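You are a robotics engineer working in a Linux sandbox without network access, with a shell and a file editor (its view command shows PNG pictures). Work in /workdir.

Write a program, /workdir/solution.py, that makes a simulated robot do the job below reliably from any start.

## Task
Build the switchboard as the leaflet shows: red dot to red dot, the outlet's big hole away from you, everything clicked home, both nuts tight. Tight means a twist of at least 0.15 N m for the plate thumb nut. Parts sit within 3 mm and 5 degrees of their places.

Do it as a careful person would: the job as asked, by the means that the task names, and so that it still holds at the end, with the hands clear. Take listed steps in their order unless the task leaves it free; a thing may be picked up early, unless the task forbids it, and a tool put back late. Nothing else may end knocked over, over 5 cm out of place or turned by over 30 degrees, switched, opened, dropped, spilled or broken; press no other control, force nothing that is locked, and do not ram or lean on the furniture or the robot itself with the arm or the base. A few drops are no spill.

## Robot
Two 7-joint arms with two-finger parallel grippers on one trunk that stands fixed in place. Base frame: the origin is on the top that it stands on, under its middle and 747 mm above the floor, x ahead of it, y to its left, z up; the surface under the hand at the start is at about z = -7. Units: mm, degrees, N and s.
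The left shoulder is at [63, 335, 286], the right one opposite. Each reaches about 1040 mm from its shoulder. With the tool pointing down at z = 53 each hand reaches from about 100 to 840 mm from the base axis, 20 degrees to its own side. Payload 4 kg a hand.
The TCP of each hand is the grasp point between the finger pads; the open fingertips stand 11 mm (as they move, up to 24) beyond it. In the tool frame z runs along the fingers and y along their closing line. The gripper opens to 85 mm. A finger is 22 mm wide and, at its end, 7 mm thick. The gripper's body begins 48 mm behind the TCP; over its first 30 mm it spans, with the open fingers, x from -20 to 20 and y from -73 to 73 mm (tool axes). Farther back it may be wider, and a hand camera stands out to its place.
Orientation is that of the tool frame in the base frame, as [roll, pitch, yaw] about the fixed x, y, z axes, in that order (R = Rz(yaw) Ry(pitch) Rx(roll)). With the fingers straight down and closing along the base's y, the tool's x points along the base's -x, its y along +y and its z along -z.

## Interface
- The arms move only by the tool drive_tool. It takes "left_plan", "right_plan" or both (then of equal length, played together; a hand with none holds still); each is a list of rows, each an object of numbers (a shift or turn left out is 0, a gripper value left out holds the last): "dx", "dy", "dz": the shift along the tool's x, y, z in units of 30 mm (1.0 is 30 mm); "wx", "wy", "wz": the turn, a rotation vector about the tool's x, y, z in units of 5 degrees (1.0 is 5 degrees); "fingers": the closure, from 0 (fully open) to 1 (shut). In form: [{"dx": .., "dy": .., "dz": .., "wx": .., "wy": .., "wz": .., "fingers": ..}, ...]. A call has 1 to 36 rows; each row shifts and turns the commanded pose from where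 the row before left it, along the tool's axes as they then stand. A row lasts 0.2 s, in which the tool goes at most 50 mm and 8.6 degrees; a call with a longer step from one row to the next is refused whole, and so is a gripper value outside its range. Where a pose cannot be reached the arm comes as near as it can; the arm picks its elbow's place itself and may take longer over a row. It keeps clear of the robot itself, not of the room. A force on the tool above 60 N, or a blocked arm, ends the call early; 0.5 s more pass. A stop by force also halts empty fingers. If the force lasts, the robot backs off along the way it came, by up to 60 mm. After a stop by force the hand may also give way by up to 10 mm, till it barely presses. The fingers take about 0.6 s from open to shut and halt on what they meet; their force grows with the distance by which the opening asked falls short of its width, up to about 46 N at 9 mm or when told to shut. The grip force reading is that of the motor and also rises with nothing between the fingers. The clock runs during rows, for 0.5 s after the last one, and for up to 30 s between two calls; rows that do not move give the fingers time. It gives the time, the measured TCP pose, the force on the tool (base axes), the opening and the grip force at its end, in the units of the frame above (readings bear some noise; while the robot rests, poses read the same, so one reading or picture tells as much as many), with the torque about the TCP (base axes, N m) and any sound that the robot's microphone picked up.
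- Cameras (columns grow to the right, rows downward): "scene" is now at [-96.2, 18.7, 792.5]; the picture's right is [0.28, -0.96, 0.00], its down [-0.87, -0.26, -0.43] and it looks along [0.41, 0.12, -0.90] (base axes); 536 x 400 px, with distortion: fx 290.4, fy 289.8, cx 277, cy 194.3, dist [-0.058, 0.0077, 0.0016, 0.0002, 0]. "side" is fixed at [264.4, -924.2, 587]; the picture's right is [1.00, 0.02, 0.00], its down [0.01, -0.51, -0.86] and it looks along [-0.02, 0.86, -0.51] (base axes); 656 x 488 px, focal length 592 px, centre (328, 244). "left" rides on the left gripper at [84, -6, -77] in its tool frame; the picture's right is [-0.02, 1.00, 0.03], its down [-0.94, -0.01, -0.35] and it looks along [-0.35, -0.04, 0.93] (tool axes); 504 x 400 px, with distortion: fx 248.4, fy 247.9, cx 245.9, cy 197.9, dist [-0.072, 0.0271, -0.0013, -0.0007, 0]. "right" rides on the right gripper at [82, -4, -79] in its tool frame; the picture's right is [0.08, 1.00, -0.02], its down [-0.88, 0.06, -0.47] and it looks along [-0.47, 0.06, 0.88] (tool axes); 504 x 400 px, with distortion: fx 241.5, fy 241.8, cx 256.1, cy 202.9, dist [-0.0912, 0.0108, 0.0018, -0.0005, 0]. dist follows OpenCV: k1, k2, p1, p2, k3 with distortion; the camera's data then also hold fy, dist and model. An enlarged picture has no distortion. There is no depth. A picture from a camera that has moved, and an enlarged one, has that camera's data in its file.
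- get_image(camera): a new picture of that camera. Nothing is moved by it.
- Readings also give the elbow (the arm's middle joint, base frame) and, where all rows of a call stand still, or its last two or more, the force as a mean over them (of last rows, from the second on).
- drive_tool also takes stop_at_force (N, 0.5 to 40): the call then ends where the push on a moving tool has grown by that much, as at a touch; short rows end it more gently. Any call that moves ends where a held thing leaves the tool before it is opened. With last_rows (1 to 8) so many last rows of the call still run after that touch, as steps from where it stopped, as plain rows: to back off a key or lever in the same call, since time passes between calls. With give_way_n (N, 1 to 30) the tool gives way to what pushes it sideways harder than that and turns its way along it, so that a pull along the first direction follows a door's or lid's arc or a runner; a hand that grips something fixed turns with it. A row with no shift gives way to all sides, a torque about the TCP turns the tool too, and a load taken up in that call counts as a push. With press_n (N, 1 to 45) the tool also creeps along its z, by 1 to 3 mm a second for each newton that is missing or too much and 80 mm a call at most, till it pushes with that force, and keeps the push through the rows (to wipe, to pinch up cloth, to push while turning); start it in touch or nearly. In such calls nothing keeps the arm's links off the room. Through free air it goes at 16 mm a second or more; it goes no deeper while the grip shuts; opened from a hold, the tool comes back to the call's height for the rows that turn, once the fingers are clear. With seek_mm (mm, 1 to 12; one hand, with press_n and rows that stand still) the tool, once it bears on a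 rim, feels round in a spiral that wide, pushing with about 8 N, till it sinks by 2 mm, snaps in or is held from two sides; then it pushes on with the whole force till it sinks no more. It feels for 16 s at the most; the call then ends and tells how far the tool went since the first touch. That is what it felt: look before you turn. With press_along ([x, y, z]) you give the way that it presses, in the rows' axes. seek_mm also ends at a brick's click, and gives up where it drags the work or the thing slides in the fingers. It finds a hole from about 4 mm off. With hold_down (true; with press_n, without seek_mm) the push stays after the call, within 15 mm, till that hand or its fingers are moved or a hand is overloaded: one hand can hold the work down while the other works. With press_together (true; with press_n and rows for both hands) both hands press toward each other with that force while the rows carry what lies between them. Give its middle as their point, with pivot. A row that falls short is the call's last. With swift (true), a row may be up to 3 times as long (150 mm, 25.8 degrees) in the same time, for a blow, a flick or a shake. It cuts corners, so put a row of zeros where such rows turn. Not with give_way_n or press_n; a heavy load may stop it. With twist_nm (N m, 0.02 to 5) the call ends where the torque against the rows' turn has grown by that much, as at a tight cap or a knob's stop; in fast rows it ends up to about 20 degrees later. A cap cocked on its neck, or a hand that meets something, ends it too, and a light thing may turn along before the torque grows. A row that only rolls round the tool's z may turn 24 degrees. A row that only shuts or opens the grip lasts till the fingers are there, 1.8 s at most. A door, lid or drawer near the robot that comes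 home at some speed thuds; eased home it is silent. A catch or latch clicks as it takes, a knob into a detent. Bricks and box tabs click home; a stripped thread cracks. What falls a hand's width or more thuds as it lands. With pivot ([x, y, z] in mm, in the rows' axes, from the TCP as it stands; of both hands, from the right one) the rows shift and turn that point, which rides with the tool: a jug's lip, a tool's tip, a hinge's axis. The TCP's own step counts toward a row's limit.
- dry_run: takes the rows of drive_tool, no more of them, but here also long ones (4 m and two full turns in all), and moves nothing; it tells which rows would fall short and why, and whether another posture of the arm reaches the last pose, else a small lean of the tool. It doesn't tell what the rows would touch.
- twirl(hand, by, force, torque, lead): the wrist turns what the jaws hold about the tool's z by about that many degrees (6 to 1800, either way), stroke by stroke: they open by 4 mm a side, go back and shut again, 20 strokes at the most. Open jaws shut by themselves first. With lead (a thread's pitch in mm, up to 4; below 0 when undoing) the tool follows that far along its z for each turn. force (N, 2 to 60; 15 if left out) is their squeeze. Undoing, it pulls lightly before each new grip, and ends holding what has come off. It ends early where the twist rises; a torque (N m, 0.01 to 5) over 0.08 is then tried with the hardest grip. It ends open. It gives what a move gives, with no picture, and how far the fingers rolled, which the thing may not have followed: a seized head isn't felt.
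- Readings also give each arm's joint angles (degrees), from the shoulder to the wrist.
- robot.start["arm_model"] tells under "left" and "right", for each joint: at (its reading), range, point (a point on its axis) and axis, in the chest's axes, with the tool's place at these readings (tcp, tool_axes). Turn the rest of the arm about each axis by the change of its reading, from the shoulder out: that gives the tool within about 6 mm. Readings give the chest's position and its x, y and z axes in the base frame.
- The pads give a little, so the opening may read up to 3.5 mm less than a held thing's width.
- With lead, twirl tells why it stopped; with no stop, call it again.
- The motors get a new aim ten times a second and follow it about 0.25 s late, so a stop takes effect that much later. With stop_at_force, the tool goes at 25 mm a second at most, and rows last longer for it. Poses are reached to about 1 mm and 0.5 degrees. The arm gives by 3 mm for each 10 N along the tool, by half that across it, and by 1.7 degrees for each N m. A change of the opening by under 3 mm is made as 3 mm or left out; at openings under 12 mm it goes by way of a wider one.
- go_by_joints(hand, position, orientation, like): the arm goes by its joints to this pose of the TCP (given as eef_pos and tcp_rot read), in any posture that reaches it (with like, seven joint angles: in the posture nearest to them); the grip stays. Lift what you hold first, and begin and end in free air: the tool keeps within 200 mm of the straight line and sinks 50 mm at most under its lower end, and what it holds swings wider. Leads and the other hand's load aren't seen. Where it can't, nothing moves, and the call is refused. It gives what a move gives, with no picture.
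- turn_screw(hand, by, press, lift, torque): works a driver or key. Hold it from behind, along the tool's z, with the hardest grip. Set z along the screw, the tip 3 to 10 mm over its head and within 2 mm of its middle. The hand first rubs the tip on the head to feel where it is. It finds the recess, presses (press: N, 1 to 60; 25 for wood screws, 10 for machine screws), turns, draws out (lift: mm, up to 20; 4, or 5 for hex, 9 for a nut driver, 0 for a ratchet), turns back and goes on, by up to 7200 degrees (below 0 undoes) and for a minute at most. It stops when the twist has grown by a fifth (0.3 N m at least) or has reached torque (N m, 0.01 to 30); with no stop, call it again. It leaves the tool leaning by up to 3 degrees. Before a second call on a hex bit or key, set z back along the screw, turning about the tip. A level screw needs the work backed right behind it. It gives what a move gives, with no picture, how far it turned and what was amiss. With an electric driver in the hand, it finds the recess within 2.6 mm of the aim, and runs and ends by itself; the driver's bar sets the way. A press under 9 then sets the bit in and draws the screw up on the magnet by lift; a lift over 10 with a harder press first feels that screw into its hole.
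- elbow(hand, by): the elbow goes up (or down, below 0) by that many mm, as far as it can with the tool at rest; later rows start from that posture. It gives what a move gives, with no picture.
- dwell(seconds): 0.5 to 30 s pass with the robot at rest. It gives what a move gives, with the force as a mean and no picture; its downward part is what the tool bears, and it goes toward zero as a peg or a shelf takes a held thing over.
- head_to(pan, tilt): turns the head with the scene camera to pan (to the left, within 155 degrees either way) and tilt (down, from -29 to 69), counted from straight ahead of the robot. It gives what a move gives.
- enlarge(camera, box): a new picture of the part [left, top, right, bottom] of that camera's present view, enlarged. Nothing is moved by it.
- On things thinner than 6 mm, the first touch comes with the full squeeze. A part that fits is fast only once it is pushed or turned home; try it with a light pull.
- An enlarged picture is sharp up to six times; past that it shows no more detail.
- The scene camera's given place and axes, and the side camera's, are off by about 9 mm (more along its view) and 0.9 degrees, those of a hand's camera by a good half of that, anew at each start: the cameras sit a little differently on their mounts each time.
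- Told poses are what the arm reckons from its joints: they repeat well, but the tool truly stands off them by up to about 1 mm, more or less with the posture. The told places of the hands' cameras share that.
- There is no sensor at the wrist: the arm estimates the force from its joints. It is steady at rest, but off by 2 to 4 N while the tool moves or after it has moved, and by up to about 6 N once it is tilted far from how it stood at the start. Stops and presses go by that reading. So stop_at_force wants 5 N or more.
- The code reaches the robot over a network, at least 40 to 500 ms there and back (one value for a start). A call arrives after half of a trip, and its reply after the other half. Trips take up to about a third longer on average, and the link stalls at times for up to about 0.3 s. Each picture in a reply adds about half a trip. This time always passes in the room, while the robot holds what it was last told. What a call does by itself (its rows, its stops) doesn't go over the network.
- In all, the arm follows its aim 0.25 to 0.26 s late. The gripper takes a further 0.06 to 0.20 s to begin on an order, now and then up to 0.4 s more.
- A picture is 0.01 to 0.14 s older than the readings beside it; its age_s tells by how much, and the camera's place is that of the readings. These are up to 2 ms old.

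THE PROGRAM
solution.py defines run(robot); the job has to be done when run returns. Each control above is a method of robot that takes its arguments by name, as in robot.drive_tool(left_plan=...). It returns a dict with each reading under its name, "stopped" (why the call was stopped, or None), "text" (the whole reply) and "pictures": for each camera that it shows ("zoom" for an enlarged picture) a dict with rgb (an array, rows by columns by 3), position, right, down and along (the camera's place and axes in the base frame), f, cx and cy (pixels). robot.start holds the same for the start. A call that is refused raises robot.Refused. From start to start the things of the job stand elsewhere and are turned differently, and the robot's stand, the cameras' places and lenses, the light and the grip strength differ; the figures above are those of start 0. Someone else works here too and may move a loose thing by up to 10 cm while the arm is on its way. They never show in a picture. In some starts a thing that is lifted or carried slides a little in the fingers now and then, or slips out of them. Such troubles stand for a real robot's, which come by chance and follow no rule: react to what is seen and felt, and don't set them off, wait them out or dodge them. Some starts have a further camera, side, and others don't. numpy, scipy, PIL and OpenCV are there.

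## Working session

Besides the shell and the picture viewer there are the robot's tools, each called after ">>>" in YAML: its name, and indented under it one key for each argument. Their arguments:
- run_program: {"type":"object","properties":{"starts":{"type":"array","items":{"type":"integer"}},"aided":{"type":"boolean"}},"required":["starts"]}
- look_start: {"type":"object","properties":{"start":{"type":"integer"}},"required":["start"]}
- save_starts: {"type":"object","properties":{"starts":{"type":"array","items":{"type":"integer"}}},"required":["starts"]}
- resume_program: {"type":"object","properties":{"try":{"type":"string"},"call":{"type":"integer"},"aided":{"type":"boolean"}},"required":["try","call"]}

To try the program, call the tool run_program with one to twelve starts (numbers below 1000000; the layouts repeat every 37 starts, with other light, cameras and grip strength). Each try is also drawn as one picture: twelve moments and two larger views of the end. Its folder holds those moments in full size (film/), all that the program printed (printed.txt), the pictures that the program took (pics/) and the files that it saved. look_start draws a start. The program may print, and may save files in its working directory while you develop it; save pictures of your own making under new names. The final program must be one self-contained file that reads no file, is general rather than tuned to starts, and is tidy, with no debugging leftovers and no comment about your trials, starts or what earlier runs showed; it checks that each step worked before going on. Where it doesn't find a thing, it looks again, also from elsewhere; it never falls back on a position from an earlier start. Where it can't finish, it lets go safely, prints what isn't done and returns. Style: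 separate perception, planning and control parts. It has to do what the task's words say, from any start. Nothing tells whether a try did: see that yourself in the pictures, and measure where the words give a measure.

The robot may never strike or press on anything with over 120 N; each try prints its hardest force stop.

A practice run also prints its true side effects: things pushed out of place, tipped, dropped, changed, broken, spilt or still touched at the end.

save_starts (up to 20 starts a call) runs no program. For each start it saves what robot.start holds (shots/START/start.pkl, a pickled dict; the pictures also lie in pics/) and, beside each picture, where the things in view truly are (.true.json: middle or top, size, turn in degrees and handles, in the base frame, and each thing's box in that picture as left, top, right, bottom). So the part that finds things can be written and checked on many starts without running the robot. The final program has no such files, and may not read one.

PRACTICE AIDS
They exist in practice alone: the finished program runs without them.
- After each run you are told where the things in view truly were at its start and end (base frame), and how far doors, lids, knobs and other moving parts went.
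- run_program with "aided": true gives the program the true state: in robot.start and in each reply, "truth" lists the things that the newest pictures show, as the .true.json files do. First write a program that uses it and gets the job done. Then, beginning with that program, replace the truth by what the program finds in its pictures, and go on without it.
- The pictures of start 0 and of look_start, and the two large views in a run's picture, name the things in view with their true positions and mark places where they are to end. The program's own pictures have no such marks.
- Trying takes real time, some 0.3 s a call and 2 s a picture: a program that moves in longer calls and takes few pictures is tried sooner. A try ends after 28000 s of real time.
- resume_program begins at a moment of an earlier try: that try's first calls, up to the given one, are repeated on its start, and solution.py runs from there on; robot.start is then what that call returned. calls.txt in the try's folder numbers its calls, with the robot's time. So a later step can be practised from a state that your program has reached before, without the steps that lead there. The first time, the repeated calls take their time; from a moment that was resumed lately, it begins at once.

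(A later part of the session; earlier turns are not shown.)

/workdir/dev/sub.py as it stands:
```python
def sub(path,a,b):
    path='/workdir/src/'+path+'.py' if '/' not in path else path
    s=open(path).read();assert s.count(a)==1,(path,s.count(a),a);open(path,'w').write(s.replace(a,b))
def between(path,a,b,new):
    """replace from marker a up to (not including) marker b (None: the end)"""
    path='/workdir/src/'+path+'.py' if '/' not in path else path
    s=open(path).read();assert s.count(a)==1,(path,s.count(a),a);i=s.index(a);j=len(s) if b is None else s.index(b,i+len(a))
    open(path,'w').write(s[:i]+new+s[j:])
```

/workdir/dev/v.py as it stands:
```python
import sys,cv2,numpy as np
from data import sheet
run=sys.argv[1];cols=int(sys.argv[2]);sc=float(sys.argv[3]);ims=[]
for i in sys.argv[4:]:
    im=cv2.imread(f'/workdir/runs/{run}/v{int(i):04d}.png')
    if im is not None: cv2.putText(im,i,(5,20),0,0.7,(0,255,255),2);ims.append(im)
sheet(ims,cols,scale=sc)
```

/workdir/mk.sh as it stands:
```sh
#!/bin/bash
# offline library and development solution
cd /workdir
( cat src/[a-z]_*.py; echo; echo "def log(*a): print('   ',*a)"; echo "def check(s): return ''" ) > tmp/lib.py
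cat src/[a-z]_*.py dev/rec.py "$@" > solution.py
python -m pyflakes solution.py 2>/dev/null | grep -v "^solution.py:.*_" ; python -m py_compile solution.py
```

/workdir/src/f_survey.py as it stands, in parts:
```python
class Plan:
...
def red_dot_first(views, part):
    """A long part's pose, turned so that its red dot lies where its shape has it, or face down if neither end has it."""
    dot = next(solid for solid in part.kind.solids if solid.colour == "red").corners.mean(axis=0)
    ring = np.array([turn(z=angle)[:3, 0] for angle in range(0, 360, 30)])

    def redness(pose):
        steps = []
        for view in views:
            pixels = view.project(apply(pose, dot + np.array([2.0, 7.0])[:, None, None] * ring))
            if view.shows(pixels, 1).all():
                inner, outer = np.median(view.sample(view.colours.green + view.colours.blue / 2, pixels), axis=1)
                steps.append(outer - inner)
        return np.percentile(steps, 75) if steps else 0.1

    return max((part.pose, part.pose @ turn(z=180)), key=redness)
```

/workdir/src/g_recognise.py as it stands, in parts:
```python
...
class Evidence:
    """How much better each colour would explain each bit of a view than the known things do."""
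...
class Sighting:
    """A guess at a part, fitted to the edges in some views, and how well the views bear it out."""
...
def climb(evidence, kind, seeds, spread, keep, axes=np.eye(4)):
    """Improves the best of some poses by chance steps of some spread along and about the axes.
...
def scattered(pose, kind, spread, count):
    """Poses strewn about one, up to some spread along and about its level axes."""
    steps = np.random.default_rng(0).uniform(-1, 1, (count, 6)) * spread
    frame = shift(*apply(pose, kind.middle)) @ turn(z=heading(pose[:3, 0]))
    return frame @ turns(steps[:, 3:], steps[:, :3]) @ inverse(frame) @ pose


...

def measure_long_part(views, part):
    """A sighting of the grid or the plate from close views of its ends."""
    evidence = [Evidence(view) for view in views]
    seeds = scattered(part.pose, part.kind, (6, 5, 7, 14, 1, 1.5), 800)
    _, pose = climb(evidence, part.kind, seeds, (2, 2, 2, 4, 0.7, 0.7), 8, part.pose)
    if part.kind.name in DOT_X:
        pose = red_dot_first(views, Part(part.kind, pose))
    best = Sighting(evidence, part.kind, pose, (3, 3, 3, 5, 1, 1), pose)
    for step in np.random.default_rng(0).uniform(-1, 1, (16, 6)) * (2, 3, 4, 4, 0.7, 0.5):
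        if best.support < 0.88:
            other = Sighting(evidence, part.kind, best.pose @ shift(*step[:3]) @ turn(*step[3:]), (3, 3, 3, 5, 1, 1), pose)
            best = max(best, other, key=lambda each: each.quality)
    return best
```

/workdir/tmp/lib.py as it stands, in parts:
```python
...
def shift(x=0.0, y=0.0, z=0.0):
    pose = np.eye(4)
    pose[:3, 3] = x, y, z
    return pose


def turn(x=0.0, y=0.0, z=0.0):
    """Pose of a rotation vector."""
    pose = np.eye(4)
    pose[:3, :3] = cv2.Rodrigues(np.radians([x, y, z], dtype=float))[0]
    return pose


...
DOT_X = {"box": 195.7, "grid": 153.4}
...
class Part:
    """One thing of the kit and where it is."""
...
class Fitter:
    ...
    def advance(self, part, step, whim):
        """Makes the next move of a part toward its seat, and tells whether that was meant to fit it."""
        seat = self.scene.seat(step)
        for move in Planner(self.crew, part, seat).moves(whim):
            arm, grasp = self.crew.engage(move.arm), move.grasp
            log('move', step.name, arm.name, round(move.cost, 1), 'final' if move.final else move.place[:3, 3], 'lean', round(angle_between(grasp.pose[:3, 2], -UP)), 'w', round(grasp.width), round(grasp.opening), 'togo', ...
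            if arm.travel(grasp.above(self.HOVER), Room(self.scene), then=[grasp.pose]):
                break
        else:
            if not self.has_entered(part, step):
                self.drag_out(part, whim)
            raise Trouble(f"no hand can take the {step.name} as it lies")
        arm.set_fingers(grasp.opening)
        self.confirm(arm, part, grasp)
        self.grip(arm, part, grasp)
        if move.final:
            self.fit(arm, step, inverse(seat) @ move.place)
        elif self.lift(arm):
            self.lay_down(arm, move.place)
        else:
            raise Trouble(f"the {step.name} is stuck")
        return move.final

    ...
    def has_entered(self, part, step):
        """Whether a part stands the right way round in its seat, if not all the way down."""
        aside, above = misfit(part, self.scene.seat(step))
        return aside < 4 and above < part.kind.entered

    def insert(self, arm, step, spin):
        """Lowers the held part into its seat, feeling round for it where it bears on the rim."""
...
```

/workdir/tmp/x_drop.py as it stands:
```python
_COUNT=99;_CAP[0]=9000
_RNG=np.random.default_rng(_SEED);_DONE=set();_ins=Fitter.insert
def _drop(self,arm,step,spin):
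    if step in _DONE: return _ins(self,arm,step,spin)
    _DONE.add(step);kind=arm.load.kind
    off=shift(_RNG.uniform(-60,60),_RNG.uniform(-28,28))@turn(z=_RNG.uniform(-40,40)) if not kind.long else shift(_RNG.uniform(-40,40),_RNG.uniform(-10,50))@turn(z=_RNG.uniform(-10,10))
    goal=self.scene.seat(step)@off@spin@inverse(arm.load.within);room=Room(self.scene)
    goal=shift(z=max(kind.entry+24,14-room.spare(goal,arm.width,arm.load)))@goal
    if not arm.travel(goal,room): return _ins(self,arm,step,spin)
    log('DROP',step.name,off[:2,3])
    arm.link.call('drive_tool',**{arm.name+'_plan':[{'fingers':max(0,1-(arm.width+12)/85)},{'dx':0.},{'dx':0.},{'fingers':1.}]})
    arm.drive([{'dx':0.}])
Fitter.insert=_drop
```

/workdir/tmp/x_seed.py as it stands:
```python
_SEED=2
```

```bash
cd /workdir && export OMP_NUM_THREADS=1 && cat > tmp/e.py <<'E'
import sys;sys.path.insert(0,'dev')
from sub import *
sub('f_survey','''    """A long part's pose, turned so that its red dot lies where its shape has it, or face down if neither end has it."""''',
'''    """A long part's pose, turned so that its red dot is where the views show it; face down if they show none."""''')
sub('f_survey','''        return np.percentile(steps, 75) if steps else 0.1

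    return max((part.pose, part.pose @ turn(z=180)), key=redness)
''','''        return np.percentile(steps, 75) if steps else 0.1

    pose = max((part.pose, part.pose @ turn(z=180)), key=redness)
    return pose if redness(pose) > 0.04 else pose @ shift(*2 * part.kind.middle) @ turn(x=180)
''')
between('g_recognise','def measure_long_part(',None,'''def measure_long_part(views, part):
    """A sighting of the grid or the plate from close views of its ends."""
    def sighting(pose):
        return Sighting(evidence, kind, pose, (3, 3, 3, 5, 1, 1), pose)

    evidence, kind = [Evidence(view) for view in views], part.kind
    seeds = scattered(part.pose, kind, (6, 5, 7, 14, 1, 1.5), 800)
    best = sighting(climb(evidence, kind, seeds, (2, 2, 2, 4, 0.7, 0.7), 8, part.pose)[1])
    for step in np.random.default_rng(0).uniform(-1, 1, (16, 6)) * (2, 3, 4, 4, 0.7, 0.5):
        if best.support < 0.88:
            best = max(best, sighting(best.pose @ shift(*step[:3]) @ turn(*step[3:])), key=lambda each: each.quality)
    return sighting(red_dot_first(views, Part(kind, best.pose))) if kind.name in DOT_X else best
''')
sub('r_handle','''            if not self.has_entered(part, step):
                self.drag_out''','''            if not (part.kind.long or self.has_entered(part, step)):
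                self.drag_out''')
E
python tmp/e.py && ./mk.sh; grep -h "DROP\|ACCEPT\|PRINT" runs/02[89]_start7/out.txt runs/03[01]_start7/out.txt | cut -c1-110; cat dev/p.sh dev/r.sh dev/d.sh; ls runs/025_start7/s*.pkl | tr '\n' ' ' | sed 's#runs/025_start7/##g'; grep ADVANCE runs/025_start7/out.txt | cut -c1-40 | tr '\n' ' '
```

```text
[1979 c897] ACCEPT nut
[489 c278] DROP grid [ 0.9 47. ]
[492 c280] PRINT Trying again: the grid slipped in the right hand.
[698 c411] ACCEPT grid
[810 c468] DROP fuse [ 53.8 -10.5]
[812 c470] PRINT Trying again: the fuse slipped in the right hand.
[998 c585] PRINT Trying again: the fuse is nowhere to be seen.
[1098 c648] PRINT Trying again: the fuse is nowhere to be seen.
[1230 c729] PRINT Trying again: the fuse is nowhere to be seen.
[1396 c827] PRINT Trying again: the fuse is nowhere to be seen.
[1563 c916] PRINT Trying again: the fuse is nowhere to be seen.
[1688 c995] PRINT Trying again: the fuse is nowhere to be seen.
[1824 c1082] PRINT Trying again: the fuse is nowhere to be seen.
[1824 c1083] PRINT DEV CAP
[585 c330] DROP fuse [ 1.4 25.2]
[588 c332] PRINT Trying again: the fuse slipped in the right hand.
[621 c357] PRINT Trying again: no hand can take the fuse.
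[627 c358] PRINT Trying again: no hand can take the fuse.
[628 c359] PRINT Trying again: no hand can take the fuse.
[628 c360] PRINT DEV CAP
[643 c369] PRINT Trying again: no hand can take the fuse as it lies.
[780 c448] ACCEPT fuse
[838 c478] DROP indicator [-28.6 -11.3]
[840 c480] PRINT Trying again: the indicator slipped in the left hand.
[1014 c600] PRINT Trying again: the indicator is nowhere to be seen.
[1133 c673] PRINT Trying again: the indicator is nowhere to be seen.
[1258 c749] PRINT Trying again: the indicator is nowhere to be seen.
[1397 c836] PRINT Trying again: the indicator is nowhere to be seen.
[1545 c927] PRINT Trying again: the indicator is nowhere to be seen.
[1545 c928] PRINT DEV CAP
#!/bin/bash
# troubles of all starts of a run
for d in /workdir/runs/$1_start*; do echo "== ${d##*/} $(grep -m1 -o 'box \[.*' $d/out.txt | sed 's/  */ /g') $(grep -c 'note .*T \(none\|WRONG\)' $d/out.txt) false, $(grep -c NOFOLLOW $d/out.txt) nofollow, $(grep -c sought $d/out.txt) sought"; grep "PRINT Try\|PRINT Stop\|REFUSED\|Traceback\|blocked\|out of reach" $d/out.txt | sed 's/PRINT Trying again: //' | cut -c1-${2:-110}; done
#!/bin/bash
# r.sh RUN from to [width] [exclude]: log lines of a range of calls
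awk -v a=$2 -v b=$3 '{c=$2;gsub(/[^0-9]/,"",c); if(c+0>=a && c+0<=b) print}' /workdir/runs/$1/out.txt | grep -v "changed by as much\|${5:- mv \| posture \| odd \| still }" | sed 's/array//g;s/\[ */[/g;s/  */ /g' | cut -c1-${4:-140}
#!/bin/bash
/workdir/dev/r.sh $1 ${2:-0} ${3:-9999} 130 "NOFOLLOW\|odd\| mv \|posture\|still\|trimmed\|align\| load \|felt\|heard\|pressed\|ADVANCE\|laid\|confirm\| grip \|rolled\|twirl\|slipped in" | head -${4:-100}
s0263.pkl s0296.pkl s0314.pkl s0336.pkl s0354.pkl s0377.pkl s0399.pkl s0421.pkl s0436.pkl s0462.pkl s0477.pkl s0502.pkl s0521.pkl s0542.pkl s0562.pkl s0584.pkl s0602.pkl s0622.pkl s0642.pkl s0663.pkl s0685.pkl s0734.pkl s0755.pkl s0776.pkl s0794.pkl s0822.pkl s0850.pkl start.pkl [466 c263] ADVANCE grid [ 407.8 -291.1   [517 c296] ADVANCE fuse [  24.8 -415.6   [559 c314] ADVANCE fuse [ 156.  -646.    [593 c336] ADVANCE indicator [294.  423. [631 c354] ADVANCE indicator [348.  482. [666 c377] ADVANCE outlet [ 115.5 -203.4 [700 c399] ADVANCE switch [267.9 231.6   [745 c421] ADVANCE switch [276. 218.   6 [772 c436] ADVANCE switch [516. 386.  12 [822 c462] ADVANCE switch [ 486.1 -298.4 [851 c477] ADVANCE switch [ 540. -310.   [902 c502] ADVANCE switch [ 281.6 -456.2 [944 c521] ADVANCE switch [ 444. -574.   [976 c542] ADVANCE switch [252.4 335.9   [1018 c562] ADVANCE switch [372. 410.  1 [1056 c584] ADVANCE switch [160.8 320.   [1087 c602] ADVANCE switch [372. 410.  1 [1122 c622] ADVANCE bell push [ 334.  -5 [1168 c642] ADVANCE bell push [ 348. -55 [1199 c663] ADVANCE regulator [ 18.5 148 [1236 c685] ADVANCE plate [397.3 139.1   [1310 c734] ADVANCE cap [186.4 207.6   2 [1344 c755] ADVANCE carrier [ 154.4 -110 [1391 c776] ADVANCE carrier [ 492.  -214 [1426 c794] ADVANCE carrier [ 348.  -526 [1482 c822] ADVANCE nut [131.8  27.5   2 [1709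 c850] ADVANCE nut [ 180.7 -312.5   
```

```bash
cd /workdir && export OMP_NUM_THREADS=1 && python dev/mkresume.py 025_start7 314 tmp/x_seed.py tmp/x_drop.py
```

```text
(no output)
```

>>> resume_program:
  try: "025_start7"
  call: 314
  aided: true

```text
start 7: the program ran to its end; ended at 3687 s after 1594 calls; force stops 0; side effects: none; picture: runs/032_start7/film.png
truly, at the start (base frame, mm): module grid middle [407.0, -291.0, 8.0], turned 100.0 degrees; face plate middle [397.0, 139.0, 8.0], turned 84.0 degrees; fuse module middle [25.0, -415.0, 6.0], turned 74.0 degrees; indicator module middle [294.0, 423.0, 6.0], turned -71.0 degrees; outlet module middle [115.0, -203.0, 10.0], turned 75.0 degrees; switch module middle [485.0, -298.0, 6.0], turned -87.0 degrees; switch module middle [268.0, 232.0, 6.0], turned 112.0 degrees; switch module middle [281.0, -456.0, 6.0], turned 32.0 degrees; switch module middle [252.0, 337.0, 6.0], turned -96.0 degrees; switch module middle [161.0, 320.0, 6.0], turned -174.0 degrees; bell push module middle [333.0, -556.0, 6.0], turned -168.0 degrees; fan regulator module middle [18.0, 149.0, 15.0], turned 132.0 degrees; fuse carrier middle [154.0, -110.0, 2.0], turned 67.0 degrees; regulator cap middle [186.0, 208.0, 2.0], turned 38.0 degrees; plate thumb nut middle [131.0, 28.0, 2.0], turned -68.0 degrees; plate thumb nut middle [181.0, -312.0, 2.0], turned 110.0 degrees
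truly, at the end (base frame, mm): module grid middle [275.0, -75.0, 47.0], turned -86.0 degrees; face plate middle [276.0, -74.0, 55.0], turned 94.0 degrees; fuse module middle [267.0, 61.0, 53.0], turned -86.0 degrees; indicator module middle [268.0, 36.0, 51.0], turned -86.0 degrees; outlet module middle [270.0, -1.0, 50.0], turned -86.0 degrees; switch module middle [275.0, -62.0, 52.0], turned -87.0 degrees; switch module middle [273.0, -38.0, 52.0], turned -86.0 degrees; switch module middle [276.0, -87.0, 52.0], turned -87.0 degrees; switch module middle [279.0, -137.0, 52.0], turned -87.0 degrees; switch module middle [278.0, -112.0, 52.0], turned -86.0 degrees; bell push module middle [281.0, -161.0, 52.0], turned -87.0 degrees; fan regulator module middle [283.0, -198.0, 55.0], turned -86.0 degrees; fuse carrier middle [267.0, 61.0, 78.0], turned -86.0 degrees; regulator cap middle [283.0, -198.0, 74.0], turned -106.0 degrees; plate thumb nut middle [264.0, 103.0, 68.0], turned 7.0 degrees; plate thumb nut middle [286.0, -251.0, 68.0], turned 74.0 degrees
```

```bash
cd /workdir; grep -h "DROP\|ACCEPT\|PRINT\|dragged" runs/032_start7/out.txt | sed 's/PRINT Trying again: //' | cut -c1-90
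```

```text
[584 c330] DROP fuse [-28.6 -11.3]
[588 c332] the fuse slipped in the right hand.
[726 c412] ACCEPT fuse
[781 c441] DROP indicator [-49.    5.6]
[784 c443] the indicator slipped in the left hand.
[956 c545] ACCEPT indicator
[1003 c566] DROP outlet [-37.5 -24.9]
[1006 c568] the outlet slipped in the left hand.
[1165 c654] ACCEPT outlet
[1260 c704] DROP switch [18.9  3.5]
[1263 c706] the switch slipped in the left hand.
[1301 c733] ACCEPT switch
[1372 c768] DROP switch [-8.1  9.5]
[1375 c770] the switch slipped in the right hand.
[1514 c843] ACCEPT switch
[1572 c874] DROP switch [16.  26.2]
[1574 c876] the switch slipped in the right hand.
[1606 c901] ACCEPT switch
[1680 c936] DROP switch [-13.  -17.5]
[1683 c938] the switch slipped in the left hand.
[1872 c1042] ACCEPT switch
[2058 c1148] DROP switch [ 1.3 21.9]
[2061 c1150] the switch slipped in the right hand.
[2118 c1183] ACCEPT switch
[2190 c1218] DROP bell push [-21.8  23.8]
[2193 c1220] the bell push slipped in the right hand.
[2304 c1285] ACCEPT bell push
[2327 c1298] DROP regulator [ 23.3 -22. ]
[2329 c1300] the regulator slipped in the left hand.
[2403 c1338] ACCEPT regulator
[2423 c1351] DROP plate [-23.8  43.1]
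[2426 c1353] the plate slipped in the left hand.
[2537 c1432] the plate is nowhere to be seen.
[2660 c1524] ACCEPT plate
[2682 c1535] DROP cap [41.9  8.1]
[2685 c1537] the cap slipped in the right hand.
[2840 c1642] ACCEPT cap
[2976 c1704] DROP carrier [2.  5.2]
[2980 c1706] the carrier slipped in the right hand.
[3016 c1735] ACCEPT carrier
[3038 c1748] DROP nut [-7.4 22. ]
[3041 c1750] the nut slipped in the right hand.
[3291 c1792] ACCEPT nut
[3329 c1811] DROP nut [39.5 -0.1]
[3332 c1813] the nut slipped in the left hand.
[3687 c1908] ACCEPT nut
```

```bash
cd /workdir && dev/r.sh 032_start7 1351 1500 150 " mv \| posture \| odd \| still \|NOFOLLOW" | head -20; ./mk.sh; cp -r src tmp/src_033
```

```text
[2423 c1351] DROP plate [-23.8 43.1]
[2426 c1353] PRINT Trying again: the plate slipped in the left hand.
[2469 c1379] note plate [328.1 -61.2 26. ] 49 m -0.11 s 0.52 T none
[2537 c1432] note plate [409.6 -371.7 15.7] 36 m -0.65 s 0.11 T none
[2537 c1432] PRINT Trying again: the plate is nowhere to be seen.
[2606 c1486] note plate [373.8 -37.5 9.4] 1 m 0.45 s 0.88 T [0.8 -0.5 -0.6] tilt 178
[2606 c1486] ADVANCE plate [373.8 -37.5 9.4] rss 237 cpu 157
[2606 c1486] move plate right 6.5 final lean 1 w 63 83 togo 0.0
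[2614 c1490] confirm [0.1 -0.3 0. ] [-0.3 2.4 -0. ] m 0.45 s 0.87 T [1. -0.9 -0.6] tilt 178
[2619 c1493] grip -0.1 [-0.3 0. 0.1] [-0.4 2.3 -0.1] 47.6
[2625 c1498] load [0. -0. -0.] [0. -0. -0.] m 0.08 s 0.97 T [1. -1.2 -0.9] tilt 179
[2625 c1499] align grid [0.5 0. 0. ] 0.03 0.89 263
```

>>> run_program:
  starts: [14,15,16,17,18,19]
  aided: true

```text
start 14: the program ran to its end; ended at 2310 s after 965 calls; force stops 0; side effects: none; picture: runs/033_start14/film.png
truly, at the start (base frame, mm): module grid middle [456.0, 214.0, 1.0], turned 90.0 degrees; face plate middle [403.0, -176.0, 7.0], turned 84.0 degrees; fuse module middle [25.0, -443.0, 8.0], turned -37.0 degrees; indicator module middle [276.0, -422.0, 8.0], turned 27.0 degrees; outlet module middle [21.0, 170.0, 12.0], turned -48.0 degrees; switch module middle [249.0, 226.0, 8.0], turned 64.0 degrees; switch module middle [106.0, 25.0, 8.0], turned -16.0 degrees; switch module middle [215.0, -289.0, 8.0], turned 138.0 degrees; switch module middle [95.0, 472.0, 8.0], turned -24.0 degrees; switch module middle [166.0, 372.0, 8.0], turned -109.0 degrees; bell push module middle [404.0, 461.0, 8.0], turned 47.0 degrees; fan regulator module middle [1.0, -188.0, 17.0], turned 60.0 degrees; fuse carrier middle [209.0, -440.0, 4.0], turned -79.0 degrees; regulator cap middle [131.0, 258.0, 5.0], turned -73.0 degrees; plate thumb nut middle [48.0, -63.0, 5.0], turned 160.0 degrees; plate thumb nut middle [248.0, -529.0, 5.0], turned -151.0 degrees
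truly, at the end (base frame, mm): module grid middle [235.0, -21.0, 47.0], turned -91.0 degrees; face plate middle [236.0, -20.0, 55.0], turned 89.0 degrees; fuse module middle [237.0, 110.0, 53.0], turned -91.0 degrees; indicator module middle [237.0, 86.0, 52.0], turned -91.0 degrees; outlet module middle [236.0, 51.0, 50.0], turned -91.0 degrees; switch module middle [236.0, 15.0, 53.0], turned -91.0 degrees; switch module middle [235.0, -33.0, 53.0], turned -90.0 degrees; switch module middle [236.0, -9.0, 53.0], turned -92.0 degrees; switch module middle [235.0, -80.0, 53.0], turned -91.0 degrees; switch module middle [235.0, -56.0, 53.0], turned -91.0 degrees; bell push module middle [234.0, -104.0, 53.0], turned -91.0 degrees; fan regulator module middle [233.0, -139.0, 56.0], turned 89.0 degrees; fuse carrier middle [237.0, 110.0, 77.0], turned -91.0 degrees; regulator cap middle [233.0, -139.0, 74.0], turned 0.0 degrees; plate thumb nut middle [237.0, 150.0, 67.0], turned -81.0 degrees; plate thumb nut middle [232.0, -190.0, 67.0], turned 99.0 degrees
The switchboard is built.

start 15: the program ran to its end; ended at 2324 s after 969 calls; force stops 0; side effects: none; picture: runs/033_start15/film.png
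truly, at the start (base frame, mm): module grid middle [409.0, -181.0, 11.0], turned -88.0 degrees; face plate middle [443.0, 241.0, 11.0], turned -93.0 degrees; fuse module middle [407.0, 538.0, 8.0], turned -177.0 degrees; indicator module middle [250.0, -236.0, 8.0], turned -88.0 degrees; outlet module middle [36.0, 170.0, 12.0], turned -110.0 degrees; switch module middle [145.0, 269.0, 8.0], turned 14.0 degrees; switch module middle [321.0, 424.0, 8.0], turned 103.0 degrees; switch module middle [115.0, 162.0, 8.0], turned -102.0 degrees; switch module middle [341.0, 342.0, 8.0], turned -128.0 degrees; switch module middle [314.0, -230.0, 8.0], turned -27.0 degrees; bell push module middle [259.0, 400.0, 8.0], turned -150.0 degrees; fan regulator module middle [152.0, -12.0, 17.0], turned 79.0 degrees; fuse carrier middle [501.0, -163.0, 4.0], turned 157.0 degrees; regulator cap middle [175.0, -65.0, 5.0], turned 176.0 degrees; plate thumb nut middle [204.0, -207.0, 5.0], turned 96.0 degrees; plate thumb nut middle [157.0, -281.0, 5.0], turned 73.0 degrees
truly, at the end (base frame, mm): module grid middle [287.0, 33.0, 46.0], turned -91.0 degrees; face plate middle [287.0, 33.0, 53.0], turned -91.0 degrees; fuse module middle [290.0, 159.0, 52.0], turned 89.0 degrees; indicator module middle [289.0, 136.0, 50.0], turned -91.0 degrees; outlet module middle [288.0, 102.0, 49.0], turned -91.0 degrees; switch module middle [287.0, 45.0, 51.0], turned -91.0 degrees; switch module middle [286.0, -24.0, 51.0], turned -91.0 degrees; switch module middle [288.0, 68.0, 51.0], turned -91.0 degrees; switch module middle [286.0, -1.0, 51.0], turned -91.0 degrees; switch module middle [287.0, 22.0, 51.0], turned -91.0 degrees; bell push module middle [285.0, -46.0, 51.0],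 turned -91.0 degrees; fan regulator module middle [284.0, -81.0, 54.0], turned 89.0 degrees; fuse carrier middle [289.0, 159.0, 75.0], turned 88.0 degrees; regulator cap middle [284.0, -81.0, 71.0], turned 172.0 degrees; plate thumb nut middle [289.0, 196.0, 65.0], turned -10.0 degrees; plate thumb nut middle [282.0, -130.0, 65.0], turned -94.0 degrees
The switchboard is built.

start 16: the program ran to its end; ended at 1964 s after 1100 calls; force stops 0; side effects: none; picture: runs/033_start16/film.png
truly, at the start (base frame, mm): module grid middle [435.0, 59.0, 6.0], turned -89.0 degrees; face plate middle [426.0, -325.0, 3.0], turned 85.0 degrees; fuse module middle [72.0, 198.0, 3.0], turned -63.0 degrees; indicator module middle [301.0, 174.0, 3.0], turned 64.0 degrees; outlet module middle [344.0, 104.0, 6.0], turned 170.0 degrees; switch module middle [331.0, -531.0, 3.0], turned -107.0 degrees; switch module middle [172.0, -519.0, 3.0], turned 55.0 degrees; switch module middle [373.0, 33.0, 3.0], turned -13.0 degrees; switch module middle [353.0, 337.0, 3.0], turned 125.0 degrees; switch module middle [222.0, 336.0, 3.0], turned 100.0 degrees; bell push module middle [130.0, -402.0, 3.0], turned 112.0 degrees; fan regulator module middle [333.0, -470.0, 11.0], turned -80.0 degrees; fuse carrier middle [132.0, -197.0, -1.0], turned -139.0 degrees; regulator cap middle [511.0, 138.0, 0.0], turned 142.0 degrees; plate thumb nut middle [221.0, -504.0, 0.0], turned -76.0 degrees; plate thumb nut middle [174.0, -302.0, 0.0], turned 68.0 degrees
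truly, at the end (base frame, mm): module grid middle [301.0, -160.0, 40.0], turned -89.0 degrees; face plate middle [426.0, -325.0, 3.0], turned 85.0 degrees; fuse module middle [298.0, -37.0, 45.0], turned -88.0 degrees; indicator module middle [298.0, -59.0, 44.0], turned -89.0 degrees; outlet module middle [299.0, -93.0, 42.0], turned -89.0 degrees; switch module middle [331.0, -531.0, 3.0], turned -107.0 degrees; switch module middle [301.0, -148.0, 45.0], turned -88.0 degrees; switch module middle [300.0, -126.0, 45.0], turned -89.0 degrees; switch module middle [301.0, -171.0, 45.0], turned -88.0 degrees; switch module middle [302.0, -193.0, 44.0], turned -89.0 degrees; bell push module middle [130.0, -402.0, 3.0], turned 112.0 degrees; fan regulator module middle [333.0, -470.0, 11.0], turned -80.0 degrees; fuse carrier middle [132.0, -197.0, -1.0], turned -139.0 degrees; regulator cap middle [511.0, 138.0, 0.0], turned 142.0 degrees; plate thumb nut middle [221.0, -504.0, 0.0], turned -76.0 degrees; plate thumb nut middle [174.0, -302.0, 0.0], turned 68.0 degrees
DEV CAP

start 17: the program ran to its end; ended at 2181 s after 1013 calls; force stops 0; side effects: none; picture: runs/033_start17/film.png
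truly, at the start (base frame, mm): module grid middle [463.0, 343.0, 5.0], turned -96.0 degrees; face plate middle [441.0, -78.0, 5.0], turned -93.0 degrees; fuse module middle [232.0, -274.0, 2.0], turned -131.0 degrees; indicator module middle [229.0, 611.0, 2.0], turned 4.0 degrees; outlet module middle [203.0, -16.0, 5.0], turned 99.0 degrees; switch module middle [250.0, -203.0, 2.0], turned -81.0 degrees; switch module middle [211.0, 447.0, 2.0], turned 58.0 degrees; switch module middle [138.0, -106.0, 2.0], turned 66.0 degrees; switch module middle [306.0, 614.0, 2.0], turned -121.0 degrees; switch module middle [215.0, 347.0, 2.0], turned -36.0 degrees; bell push module middle [349.0, 504.0, 2.0], turned 158.0 degrees; fan regulator module middle [286.0, 419.0, 10.0], turned -85.0 degrees; fuse carrier middle [182.0, -345.0, -2.0], turned -44.0 degrees; regulator cap middle [507.0, -36.0, -1.0], turned 79.0 degrees; plate thumb nut middle [505.0, -101.0, -1.0], turned -76.0 degrees; plate thumb nut middle [204.0, 224.0, -1.0], turned 180.0 degrees
truly, at the end (base frame, mm): module grid middle [313.0, 144.0, 38.0], turned -93.0 degrees; face plate middle [313.0, 144.0, 45.0], turned -93.0 degrees; fuse module middle [320.0, 264.0, 43.0], turned -93.0 degrees; indicator module middle [319.0, 242.0, 42.0], turned 87.0 degrees; outlet module middle [317.0, 209.0, 41.0], turned -93.0 degrees; switch module middle [313.0, 133.0, 43.0], turned -93.0 degrees; switch module middle [310.0, 89.0, 43.0], turned -93.0 degrees; switch module middle [314.0, 155.0, 43.0], turned -93.0 degrees; switch module middle [312.0, 111.0, 43.0], turned -93.0 degrees; switch module middle [315.0, 176.0, 43.0], turned -93.0 degrees; bell push module middle [309.0, 67.0, 43.0],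 turned -93.0 degrees; fan regulator module middle [307.0, 35.0, 46.0], turned 87.0 degrees; fuse carrier middle [320.0, 264.0, 65.0], turned -93.0 degrees; regulator cap middle [307.0, 35.0, 62.0], turned 87.0 degrees; plate thumb nut middle [304.0, -11.0, 56.0], turned -20.0 degrees; plate thumb nut middle [321.0, 301.0, 56.0], turned -59.0 degrees
The switchboard is built.

start 18: the program ran to its end; ended at 2516 s after 1092 calls; force stops 0; side effects: none; picture: runs/033_start18/film.png
truly, at the start (base frame, mm): module grid middle [437.0, -32.0, 13.0], turned -86.0 degrees; face plate middle [447.0, -466.0, 13.0], turned -83.0 degrees; fuse module middle [68.0, -99.0, 10.0], turned 6.0 degrees; indicator module middle [335.0, 214.0, 10.0], turned 33.0 degrees; outlet module middle [165.0, 59.0, 14.0], turned 70.0 degrees; switch module middle [264.0, -9.0, 10.0], turned -54.0 degrees; switch module middle [119.0, -661.0, 10.0], turned 174.0 degrees; switch module middle [399.0, -775.0, 10.0], turned -99.0 degrees; switch module middle [136.0, -184.0, 10.0], turned -66.0 degrees; switch module middle [163.0, -57.0, 10.0], turned -64.0 degrees; bell push module middle [534.0, -370.0, 10.0], turned -45.0 degrees; fan regulator module middle [247.0, -525.0, 19.0], turned -35.0 degrees; fuse carrier middle [367.0, -578.0, 6.0], turned 76.0 degrees; regulator cap middle [251.0, -744.0, 7.0], turned 11.0 degrees; plate thumb nut middle [164.0, -333.0, 7.0], turned -19.0 degrees; plate thumb nut middle [346.0, -699.0, 7.0], turned -156.0 degrees
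truly, at the end (base frame, mm): module grid middle [296.0, -276.0, 47.0], turned -85.0 degrees; face plate middle [297.0, -276.0, 54.0], turned -85.0 degrees; fuse module middle [286.0, -155.0, 52.0], turned -85.0 degrees; indicator module middle [288.0, -177.0, 51.0], turned -85.0 degrees; outlet module middle [291.0, -210.0, 50.0], turned -85.0 degrees; switch module middle [298.0, -287.0, 52.0], turned -85.0 degrees; switch module middle [300.0, -310.0, 52.0], turned -85.0 degrees; switch module middle [302.0, -332.0, 52.0], turned -85.0 degrees; switch module middle [294.0, -243.0, 52.0], turned -85.0 degrees; switch module middle [296.0, -265.0, 52.0], turned -85.0 degrees; bell push module middle [304.0, -354.0, 52.0], turned -85.0 degrees; fan regulator module middle [306.0, -387.0, 55.0], turned -85.0 degrees; fuse carrier middle [286.0, -155.0, 74.0], turned 95.0 degrees; regulator cap middle [306.0, -387.0, 71.0], turned -16.0 degrees; plate thumb nut middle [282.0, -118.0, 65.0], turned -33.0 degrees; plate thumb nut middle [311.0, -434.0, 65.0], turned -56.0 degrees
The switchboard is built.

start 19: the program ran to its end; ended at 2173 s after 1039 calls; force stops 0; side effects: none; picture: runs/033_start19/film.png
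truly, at the start (base frame, mm): module grid middle [431.0, -42.0, 6.0], turned 107.0 degrees; face plate middle [423.0, 362.0, 10.0], turned -91.0 degrees; fuse module middle [150.0, 220.0, 8.0], turned -4.0 degrees; indicator module middle [69.0, -88.0, 8.0], turned -60.0 degrees; outlet module middle [113.0, 552.0, 12.0], turned 170.0 degrees; switch module middle [210.0, 552.0, 8.0], turned -177.0 degrees; switch module middle [363.0, -263.0, 8.0], turned 154.0 degrees; switch module middle [438.0, 625.0, 8.0], turned -85.0 degrees; switch module middle [138.0, 425.0, 8.0], turned 127.0 degrees; switch module middle [156.0, 130.0, 8.0], turned -169.0 degrees; bell push module middle [346.0, 625.0, 8.0], turned 13.0 degrees; fan regulator module middle [271.0, -185.0, 17.0], turned -119.0 degrees; fuse carrier middle [174.0, -163.0, 4.0], turned 75.0 degrees; regulator cap middle [69.0, 146.0, 5.0], turned -5.0 degrees; plate thumb nut middle [96.0, 5.0, 5.0], turned 2.0 degrees; plate thumb nut middle [481.0, 222.0, 5.0], turned 76.0 degrees
truly, at the end (base frame, mm): module grid middle [274.0, 164.0, 49.0], turned -93.0 degrees; face plate middle [274.0, 164.0, 57.0], turned 87.0 degrees; fuse module middle [282.0, 299.0, 54.0], turned -93.0 degrees; indicator module middle [281.0, 274.0, 53.0], turned -93.0 degrees; outlet module middle [278.0, 237.0, 52.0], turned -93.0 degrees; switch module middle [275.0, 176.0, 54.0], turned -93.0 degrees; switch module middle [274.0, 151.0, 54.0], turned -93.0 degrees; switch module middle [273.0, 127.0, 54.0], turned -93.0 degrees; switch module middle [271.0, 102.0, 54.0], turned -93.0 degrees; switch module middle [276.0, 201.0, 54.0], turned -94.0 degrees; bell push module middle [270.0, 77.0, 54.0], turned -93.0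 degrees; fan regulator module middle [268.0, 41.0, 57.0], turned -93.0 degrees; fuse carrier middle [282.0, 299.0, 79.0], turned 87.0 degrees; regulator cap middle [268.0, 41.0, 76.0], turned 12.0 degrees; plate thumb nut middle [265.0, -11.0, 69.0], turned 37.0 degrees; plate thumb nut middle [285.0, 340.0, 69.0], turned 124.0 degrees
The switchboard is built.
```

```bash
cd /workdir; dev/p.sh 033
```

```text
== 033_start14 box [234.7 -20.3 42.3] -90.85 1.002 0.94 0 false, 0 nofollow, 1 sought
== 033_start15 box [285.9 33.7 42.3] -91.28 0.9598 0.91 0 false, 0 nofollow, 7 sought
== 033_start16 box [ 299.4 -158.8 35.5] -88.59 0.9404 0.96 0 false, 0 nofollow, 0 sought
[814 c407] the fingers didn't get the indicator.
[1028 c534] the fuse was misjudged.
[1378 c720] the fuse was misjudged.
[1462 c775] the fuse was misjudged.
[1545 c829] the fuse was misjudged.
[1630 c883] the fuse was misjudged.
[1714 c938] the fuse was misjudged.
[1797 c992] the fuse was misjudged.
[1880 c1046] the fuse was misjudged.
[1963 c1100] the fuse was misjudged.
== 033_start17 box [312.3 144.7 33.3] -93.13 0.921 0.94 5 false, 0 nofollow, 3 sought
[1230 c701] the switch has shifted.
== 033_start18 box [ 295.6 -276.1 41.7] -84.67 0.9368 0.99 0 false, 0 nofollow, 2 sought
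[571 c277] the grid slipped in the left hand.
[1754 c848] the carrier isn't home.
[1826 c890] the carrier isn't home.
[1897 c929] the carrier isn't home.
== 033_start19 box [274.2 164.3 43.9] -93.16 1.0396 0.89 0 false, 0 nofollow, 0 sought
[990 c523] the switch isn't where it was.
```

```bash
cd /workdir && export OMP_NUM_THREADS=1; dev/r.sh 033_start16 525 536 170; dev/r.sh 033_start16 715 776 170 | head -20; echo; dev/r.sh 033_start16 385 425 150; python dev/v.py 033_start16 2 0.8 534 720 2>/dev/null
```

```text
[1011 c525] pressed 22 [-0.2 0.3 4.3]
[1013 c526] .. heard: snap
[1015 c527] pressed 34 [-0.3 0.3 0. ]
[1015 c527] ACCEPT switch
[1018 c529] ADVANCE switch [331.1 -531.5 2.9] rss 263 cpu 80
[1018 c529] move switch right 20.0 [348. -574. 7.3] lean 28 w 38 58 togo 0.0
[1028 c534] confirm [0.2 0.6 0. ] [-0. 0.1 0.2] m 0.55 s 0.99 T [0.3 0. -0.1] tilt 90
[1028 c534] PRINT Trying again: the fuse was misjudged.
[1030 c535] ADVANCE switch [172.5 -519.1 2.7] rss 263 cpu 82
[1030 c535] move switch right 11.6 [204. -622. 7.3] lean 28 w 38 58 togo 0.0
[1362 c715] note switch [330.9 -531.5 3.1] 91 m 0.75 s 0.85 T [-0.1 -0.5 0.1] tilt 90
[1362 c715] ADVANCE switch [330.9 -531.5 3.1] rss 263 cpu 97
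[1362 c715] move switch right 19.4 [348. -574. 7.3] lean 28 w 38 58 togo 0.0
[1378 c720] confirm [0.3 0.6 0. ] [-0. 0.1 0.1] m 0.55 s 0.99 T [0.2 0.1 0.1] tilt 90
[1378 c720] PRINT Trying again: the fuse was misjudged.
[1447 c769] note switch [331. -531.2 2.8] 90 m 0.79 s 0.90 T [0. -0.2 -0.2] tilt 90
[1447 c769] ADVANCE switch [331. -531.2 2.8] rss 263 cpu 105
[1447 c769] move switch right 20.6 [348. -574. 7.3] lean 28 w 38 58 togo 0.0
[1462 c775] confirm [0.3 0. 0. ] [-0. 0.2 0.3] m 0.55 s 0.99 T [0.3 -0.1 -0.2] tilt 90
[1462 c775] PRINT Trying again: the fuse was misjudged.

[773 c390] laid True [0.5 -0.3 0.7] [0.2 2.6 0.1]
[777 c392] ADVANCE indicator [204. 170. 7.7] rss 263 cpu 69
[794 c397] move indicator right 4.1 final lean 0 w 38 58 togo 0.0
[807 c403] confirm [-0.1 -0.5 -0. ] [0.1 0.2 0.1] m 0.77 s 0.91 T [-0.1 -0.5 -0.3] tilt 0
[813 c406] grip -37.9 [-0.6 0.4 1.1] [0.3 0.8 0.9] 25.0
[814 c407] PRINT Trying again: the fingers didn't get the indicator.
```

View /workdir/tmp/m.png

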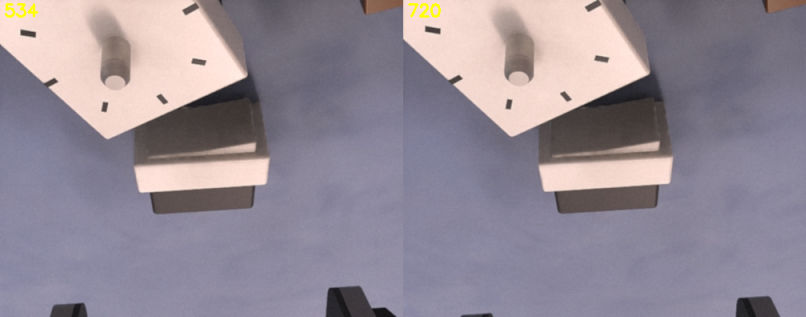

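```bash
cd /workdir && export OMP_NUM_THREADS=1; dev/r.sh 033_start18 815 975 140 " mv \| posture \| odd \| still \|trimmed\|ADVANCE"; grep 'note .*T \(none\|WRONG\)' runs/033_start17/out.txt | cut -c1-130; grep -B1 sought runs/033_start1[457]/out.txt | grep -v " mv \|changed by" | sed 's/  */ /g' | cut -c14-130
```

```text
[1706 c818] load [-9. 0.5 6.9] [2.2 -9.8 0.8] m 0.65 s 0.88 T [-1.4 8.3 -9.4] tilt 0
[1706 c819] align grid [0.4 0.3 0. ] -0.01 0.91 183
[1716 c824] felt False [-0.6 -0.1 -1.5] [-0.5 1.1 -0.5] [-0.1 0.2 0.2]
[1719 c826] pressed 22 [-0.5 -0.3 -4.6]
[1723 c828] pressed 34 [-0.7 -0.2 -5.2]
[1727 c830] pressed 45 [-2.6 0.4 -11.4]
[1744 c840] pushed [1.2 1. -0.7]
[1754 c848] align grid [1.5 0.7 -0.1] 0.0 0.73 277
[1754 c848] verify carrier 0.8 5.1 1.7 m 0.66 s 0.74 T [-0.5 1.1 -3.1] tilt 84
[1754 c848] PRINT Trying again: the carrier isn't home.
[1756 c849] move carrier right 3.7 final lean 4 w 29 49 togo 0.0
[1761 c853] confirm [-0. 0.5 0. ] [-0. 0. 0.] m 0.76 s 0.87 T [-0.6 1.6 -3.1] tilt 84
[1767 c856] grip 1.2 [-0.6 -0.1 0.2] [0.1 1.4 1.5] 46.5
[1780 c862] load [-0.5 -0.3 -0.3] [0.1 -0.3 -0.1] m 0.74 s 0.72 T [0.1 -2.3 -3.1] tilt 71
[1780 c863] align grid [0.6 0.2 0.1] -0.01 0.86 203
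[1789 c867] felt True [0.7 -0.5 1.6] [0.2 1.1 0.6] [-0.2 0.1 0. ]
[1792 c869] pressed 22 [1.1 -0.4 -2. ]
[1796 c871] pressed 34 [0.8 -0. -4.3]
[1800 c873] pressed 45 [0.9 0. -4.6]
[1816 c882] pushed [0.7 0.3 -0.6]
[1826 c890] align grid [-2.1 -0.8 0. ] 0.09 0.62 271
[1826 c890] verify carrier 0.8 13.7 0.6 m 0.65 s 0.64 T [-2.5 0.8 -4.7] tilt 72
[1826 c890] PRINT Trying again: the carrier isn't home.
[1829 c891] move carrier right 6.2 final lean 1 w 29 49 togo 0.0
[1836 c895] confirm [0.8 -0.3 -0. ] [0.8 1.2 2. ] m 0.56 s 0.76 T [-1.7 0.5 -4.7] tilt 72
[1843 c898] grip 0.2 [-0.6 -0. -0.3] [0.7 1.5 1.5] 46.4
[1853 c903] load [-5.6 3.8 5.9] [-0.7 -5.7 1.1] m 0.38 s 0.71 T [4.7 -10. -6.9] tilt 95
[1853 c904] align grid [0.4 0.8 -0. ] -0.02 0.85 208
[1860 c907] felt False [0.7 -0.6 -1.3] [-0.5 1.2 0.5] [-0.1 0.1 0. ]
[1864 c909] pressed 22 [0.4 -0.6 -5.8]
[1868 c911] pressed 34 [-0.9 -0.1 -12. ]
[1871 c913] pressed 45 [-1.2 -0. -12.1]
[1886 c921] pushed [0.3 -0.4 -8.3]
[1897 c929] align grid [0.7 0. 0.1] -0.01 0.84 355
[1897 c929] verify carrier 0.8 2.1 -11.7 m -0.85 s 0.77 T WRONG fuse [-1.8 1.9 9.1] tilt 0
[1897 c929] PRINT Trying again: the carrier isn't home.
[1928 c951] note carrier [279.3 -132.5 68.7] 179 m 0.51 s 0.92 T [-0.7 0.5 0.7] tilt 180
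[1928 c951] move carrier right 38.3 [298.9 2.4 5.5] lean 62 w 29 49 togo 1.0
[1941 c956] confirm [-0. 0.1 0. ] [0.1 -0. -0.1] m 0.24 s 1.00 T [-0.7 0.6 0.7] tilt 180
[1947 c959] grip 0.2 [0.1 -0.1 1. ] [0.2 -0.6 2.7] 46.4
[1961 c965] laid True [-0.2 0.1 1.3] [0.9 -0.2 1.3]
[1964 c967] move carrier right 11.2 [276. 2. 9.9] lean 28 w 29 49 togo 0.0
[1980 c972] confirm [-0.4 0.5 0. ] [0. 0. -0.1] m 0.75 s 0.98 T [-0.4 0.5 -0.5] tilt 82
[1987 c975] grip 0.2 [0.3 -0.2 0.2] [0.9 0.8 0.6] 47.4
[396 c220] note switch [164.2  -6.    9.7] 91 m 0.05 s 0.16 T WRONG outlet [19.2 -1.   4.7] tilt 0
[474 c272] note nut [444.  285.2  19.2] 90 m 0.05 s 0.22 T none
[483 c278] note nut [455.5 451.3  19.3] 90 m -0.06 s 0.28 T none
[492 c284] note nut [457.4 371.6  19.3] 90 m -0.02 s 0.31 T none
[515 c294] note switch [856.2  41.6   9.7] 90 m 0.56 s 0.12 T none
t14/out.txt-[1696 c856] felt True [-0.3 -0.2 3.3] [-1. -1. -1.3] [ 0. -0.2 -0.1]
t14/out.txt:[1699 c858] sought {} [-0.5 0.1 1. ]

t15/out.txt-[1625 c784] felt True [ 0.2 0. 13.3] [ 0.9 -0.9 2.9] [ 0.3 0.3 -0.1]
t15/out.txt:[1628 c786] sought {} [-0.3 0.1 8. ]
t15/out.txt-[1645 c787] .. the left tool went since the first touch: [0.2, 1.1, -1.0]
t15/out.txt:[1647 c788] sought {'seek_mm': 3} [-0.3 0.6 6.9]

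t15/out.txt-[1657 c795] felt True [-0.5 0.3 13.5] [0. 0.1 1. ] [-0. 0.2 0.1]
t15/out.txt:[1660 c797] sought {} [-0.1 0.5 12.6]
t15/out.txt-[1666 c798] .. the left tool went since the first touch: [-1.2, 0.1, -6.3] stopped in row 7 (left hand): 
t15/out.txt:[1667 c799] sought {'seek_mm': 3} [-0.2 -0.9 5.9]

t15/out.txt-[1676 c805] felt True [ 0.2 0.4 14.9] [0.2 1. 0.5] [-0.2 0.2 0. ]
t15/out.txt:[1680 c807] sought {} [ 0.4 0.1 14.6]
t15/out.txt-[1698 c808] .. the left tool went since the first touch: [-0.7, 2.2, -2.1]
t15/out.txt:[1700 c809] sought {'seek_mm': 3} [-1.6 -0.7 -1.8]

t15/out.txt-[1836 c885] .. heard: snap
t15/out.txt:[1838 c886] sought {} [-0.7 0.9 1.9]

t17/out.txt-[1288 c736] felt True [-0.3 0.1 13. ] [ 0.6 -0.2 -0.7] [ 0.1 -0. 0. ]
t17/out.txt:[1292 c738] sought {} [-0.2 -0.1 6. ]

t17/out.txt-[1462 c832] felt True [-0.4 -0.1 12.9] [ 0.8 -1.2 0. ] [ 0.1 0.1 -0.1]
t17/out.txt:[1465 c834] sought {} [-0.8 -0.1 12.9]
t17/out.txt-[1473 c835] .. the right tool went since the first touch: [-0.7, -1.2, -13.4] stopped in row 7 (right han
t17/out.txt:[1474 c836] sought {'seek_mm': 3} [ 0.1 -1.2 -0.5]
```

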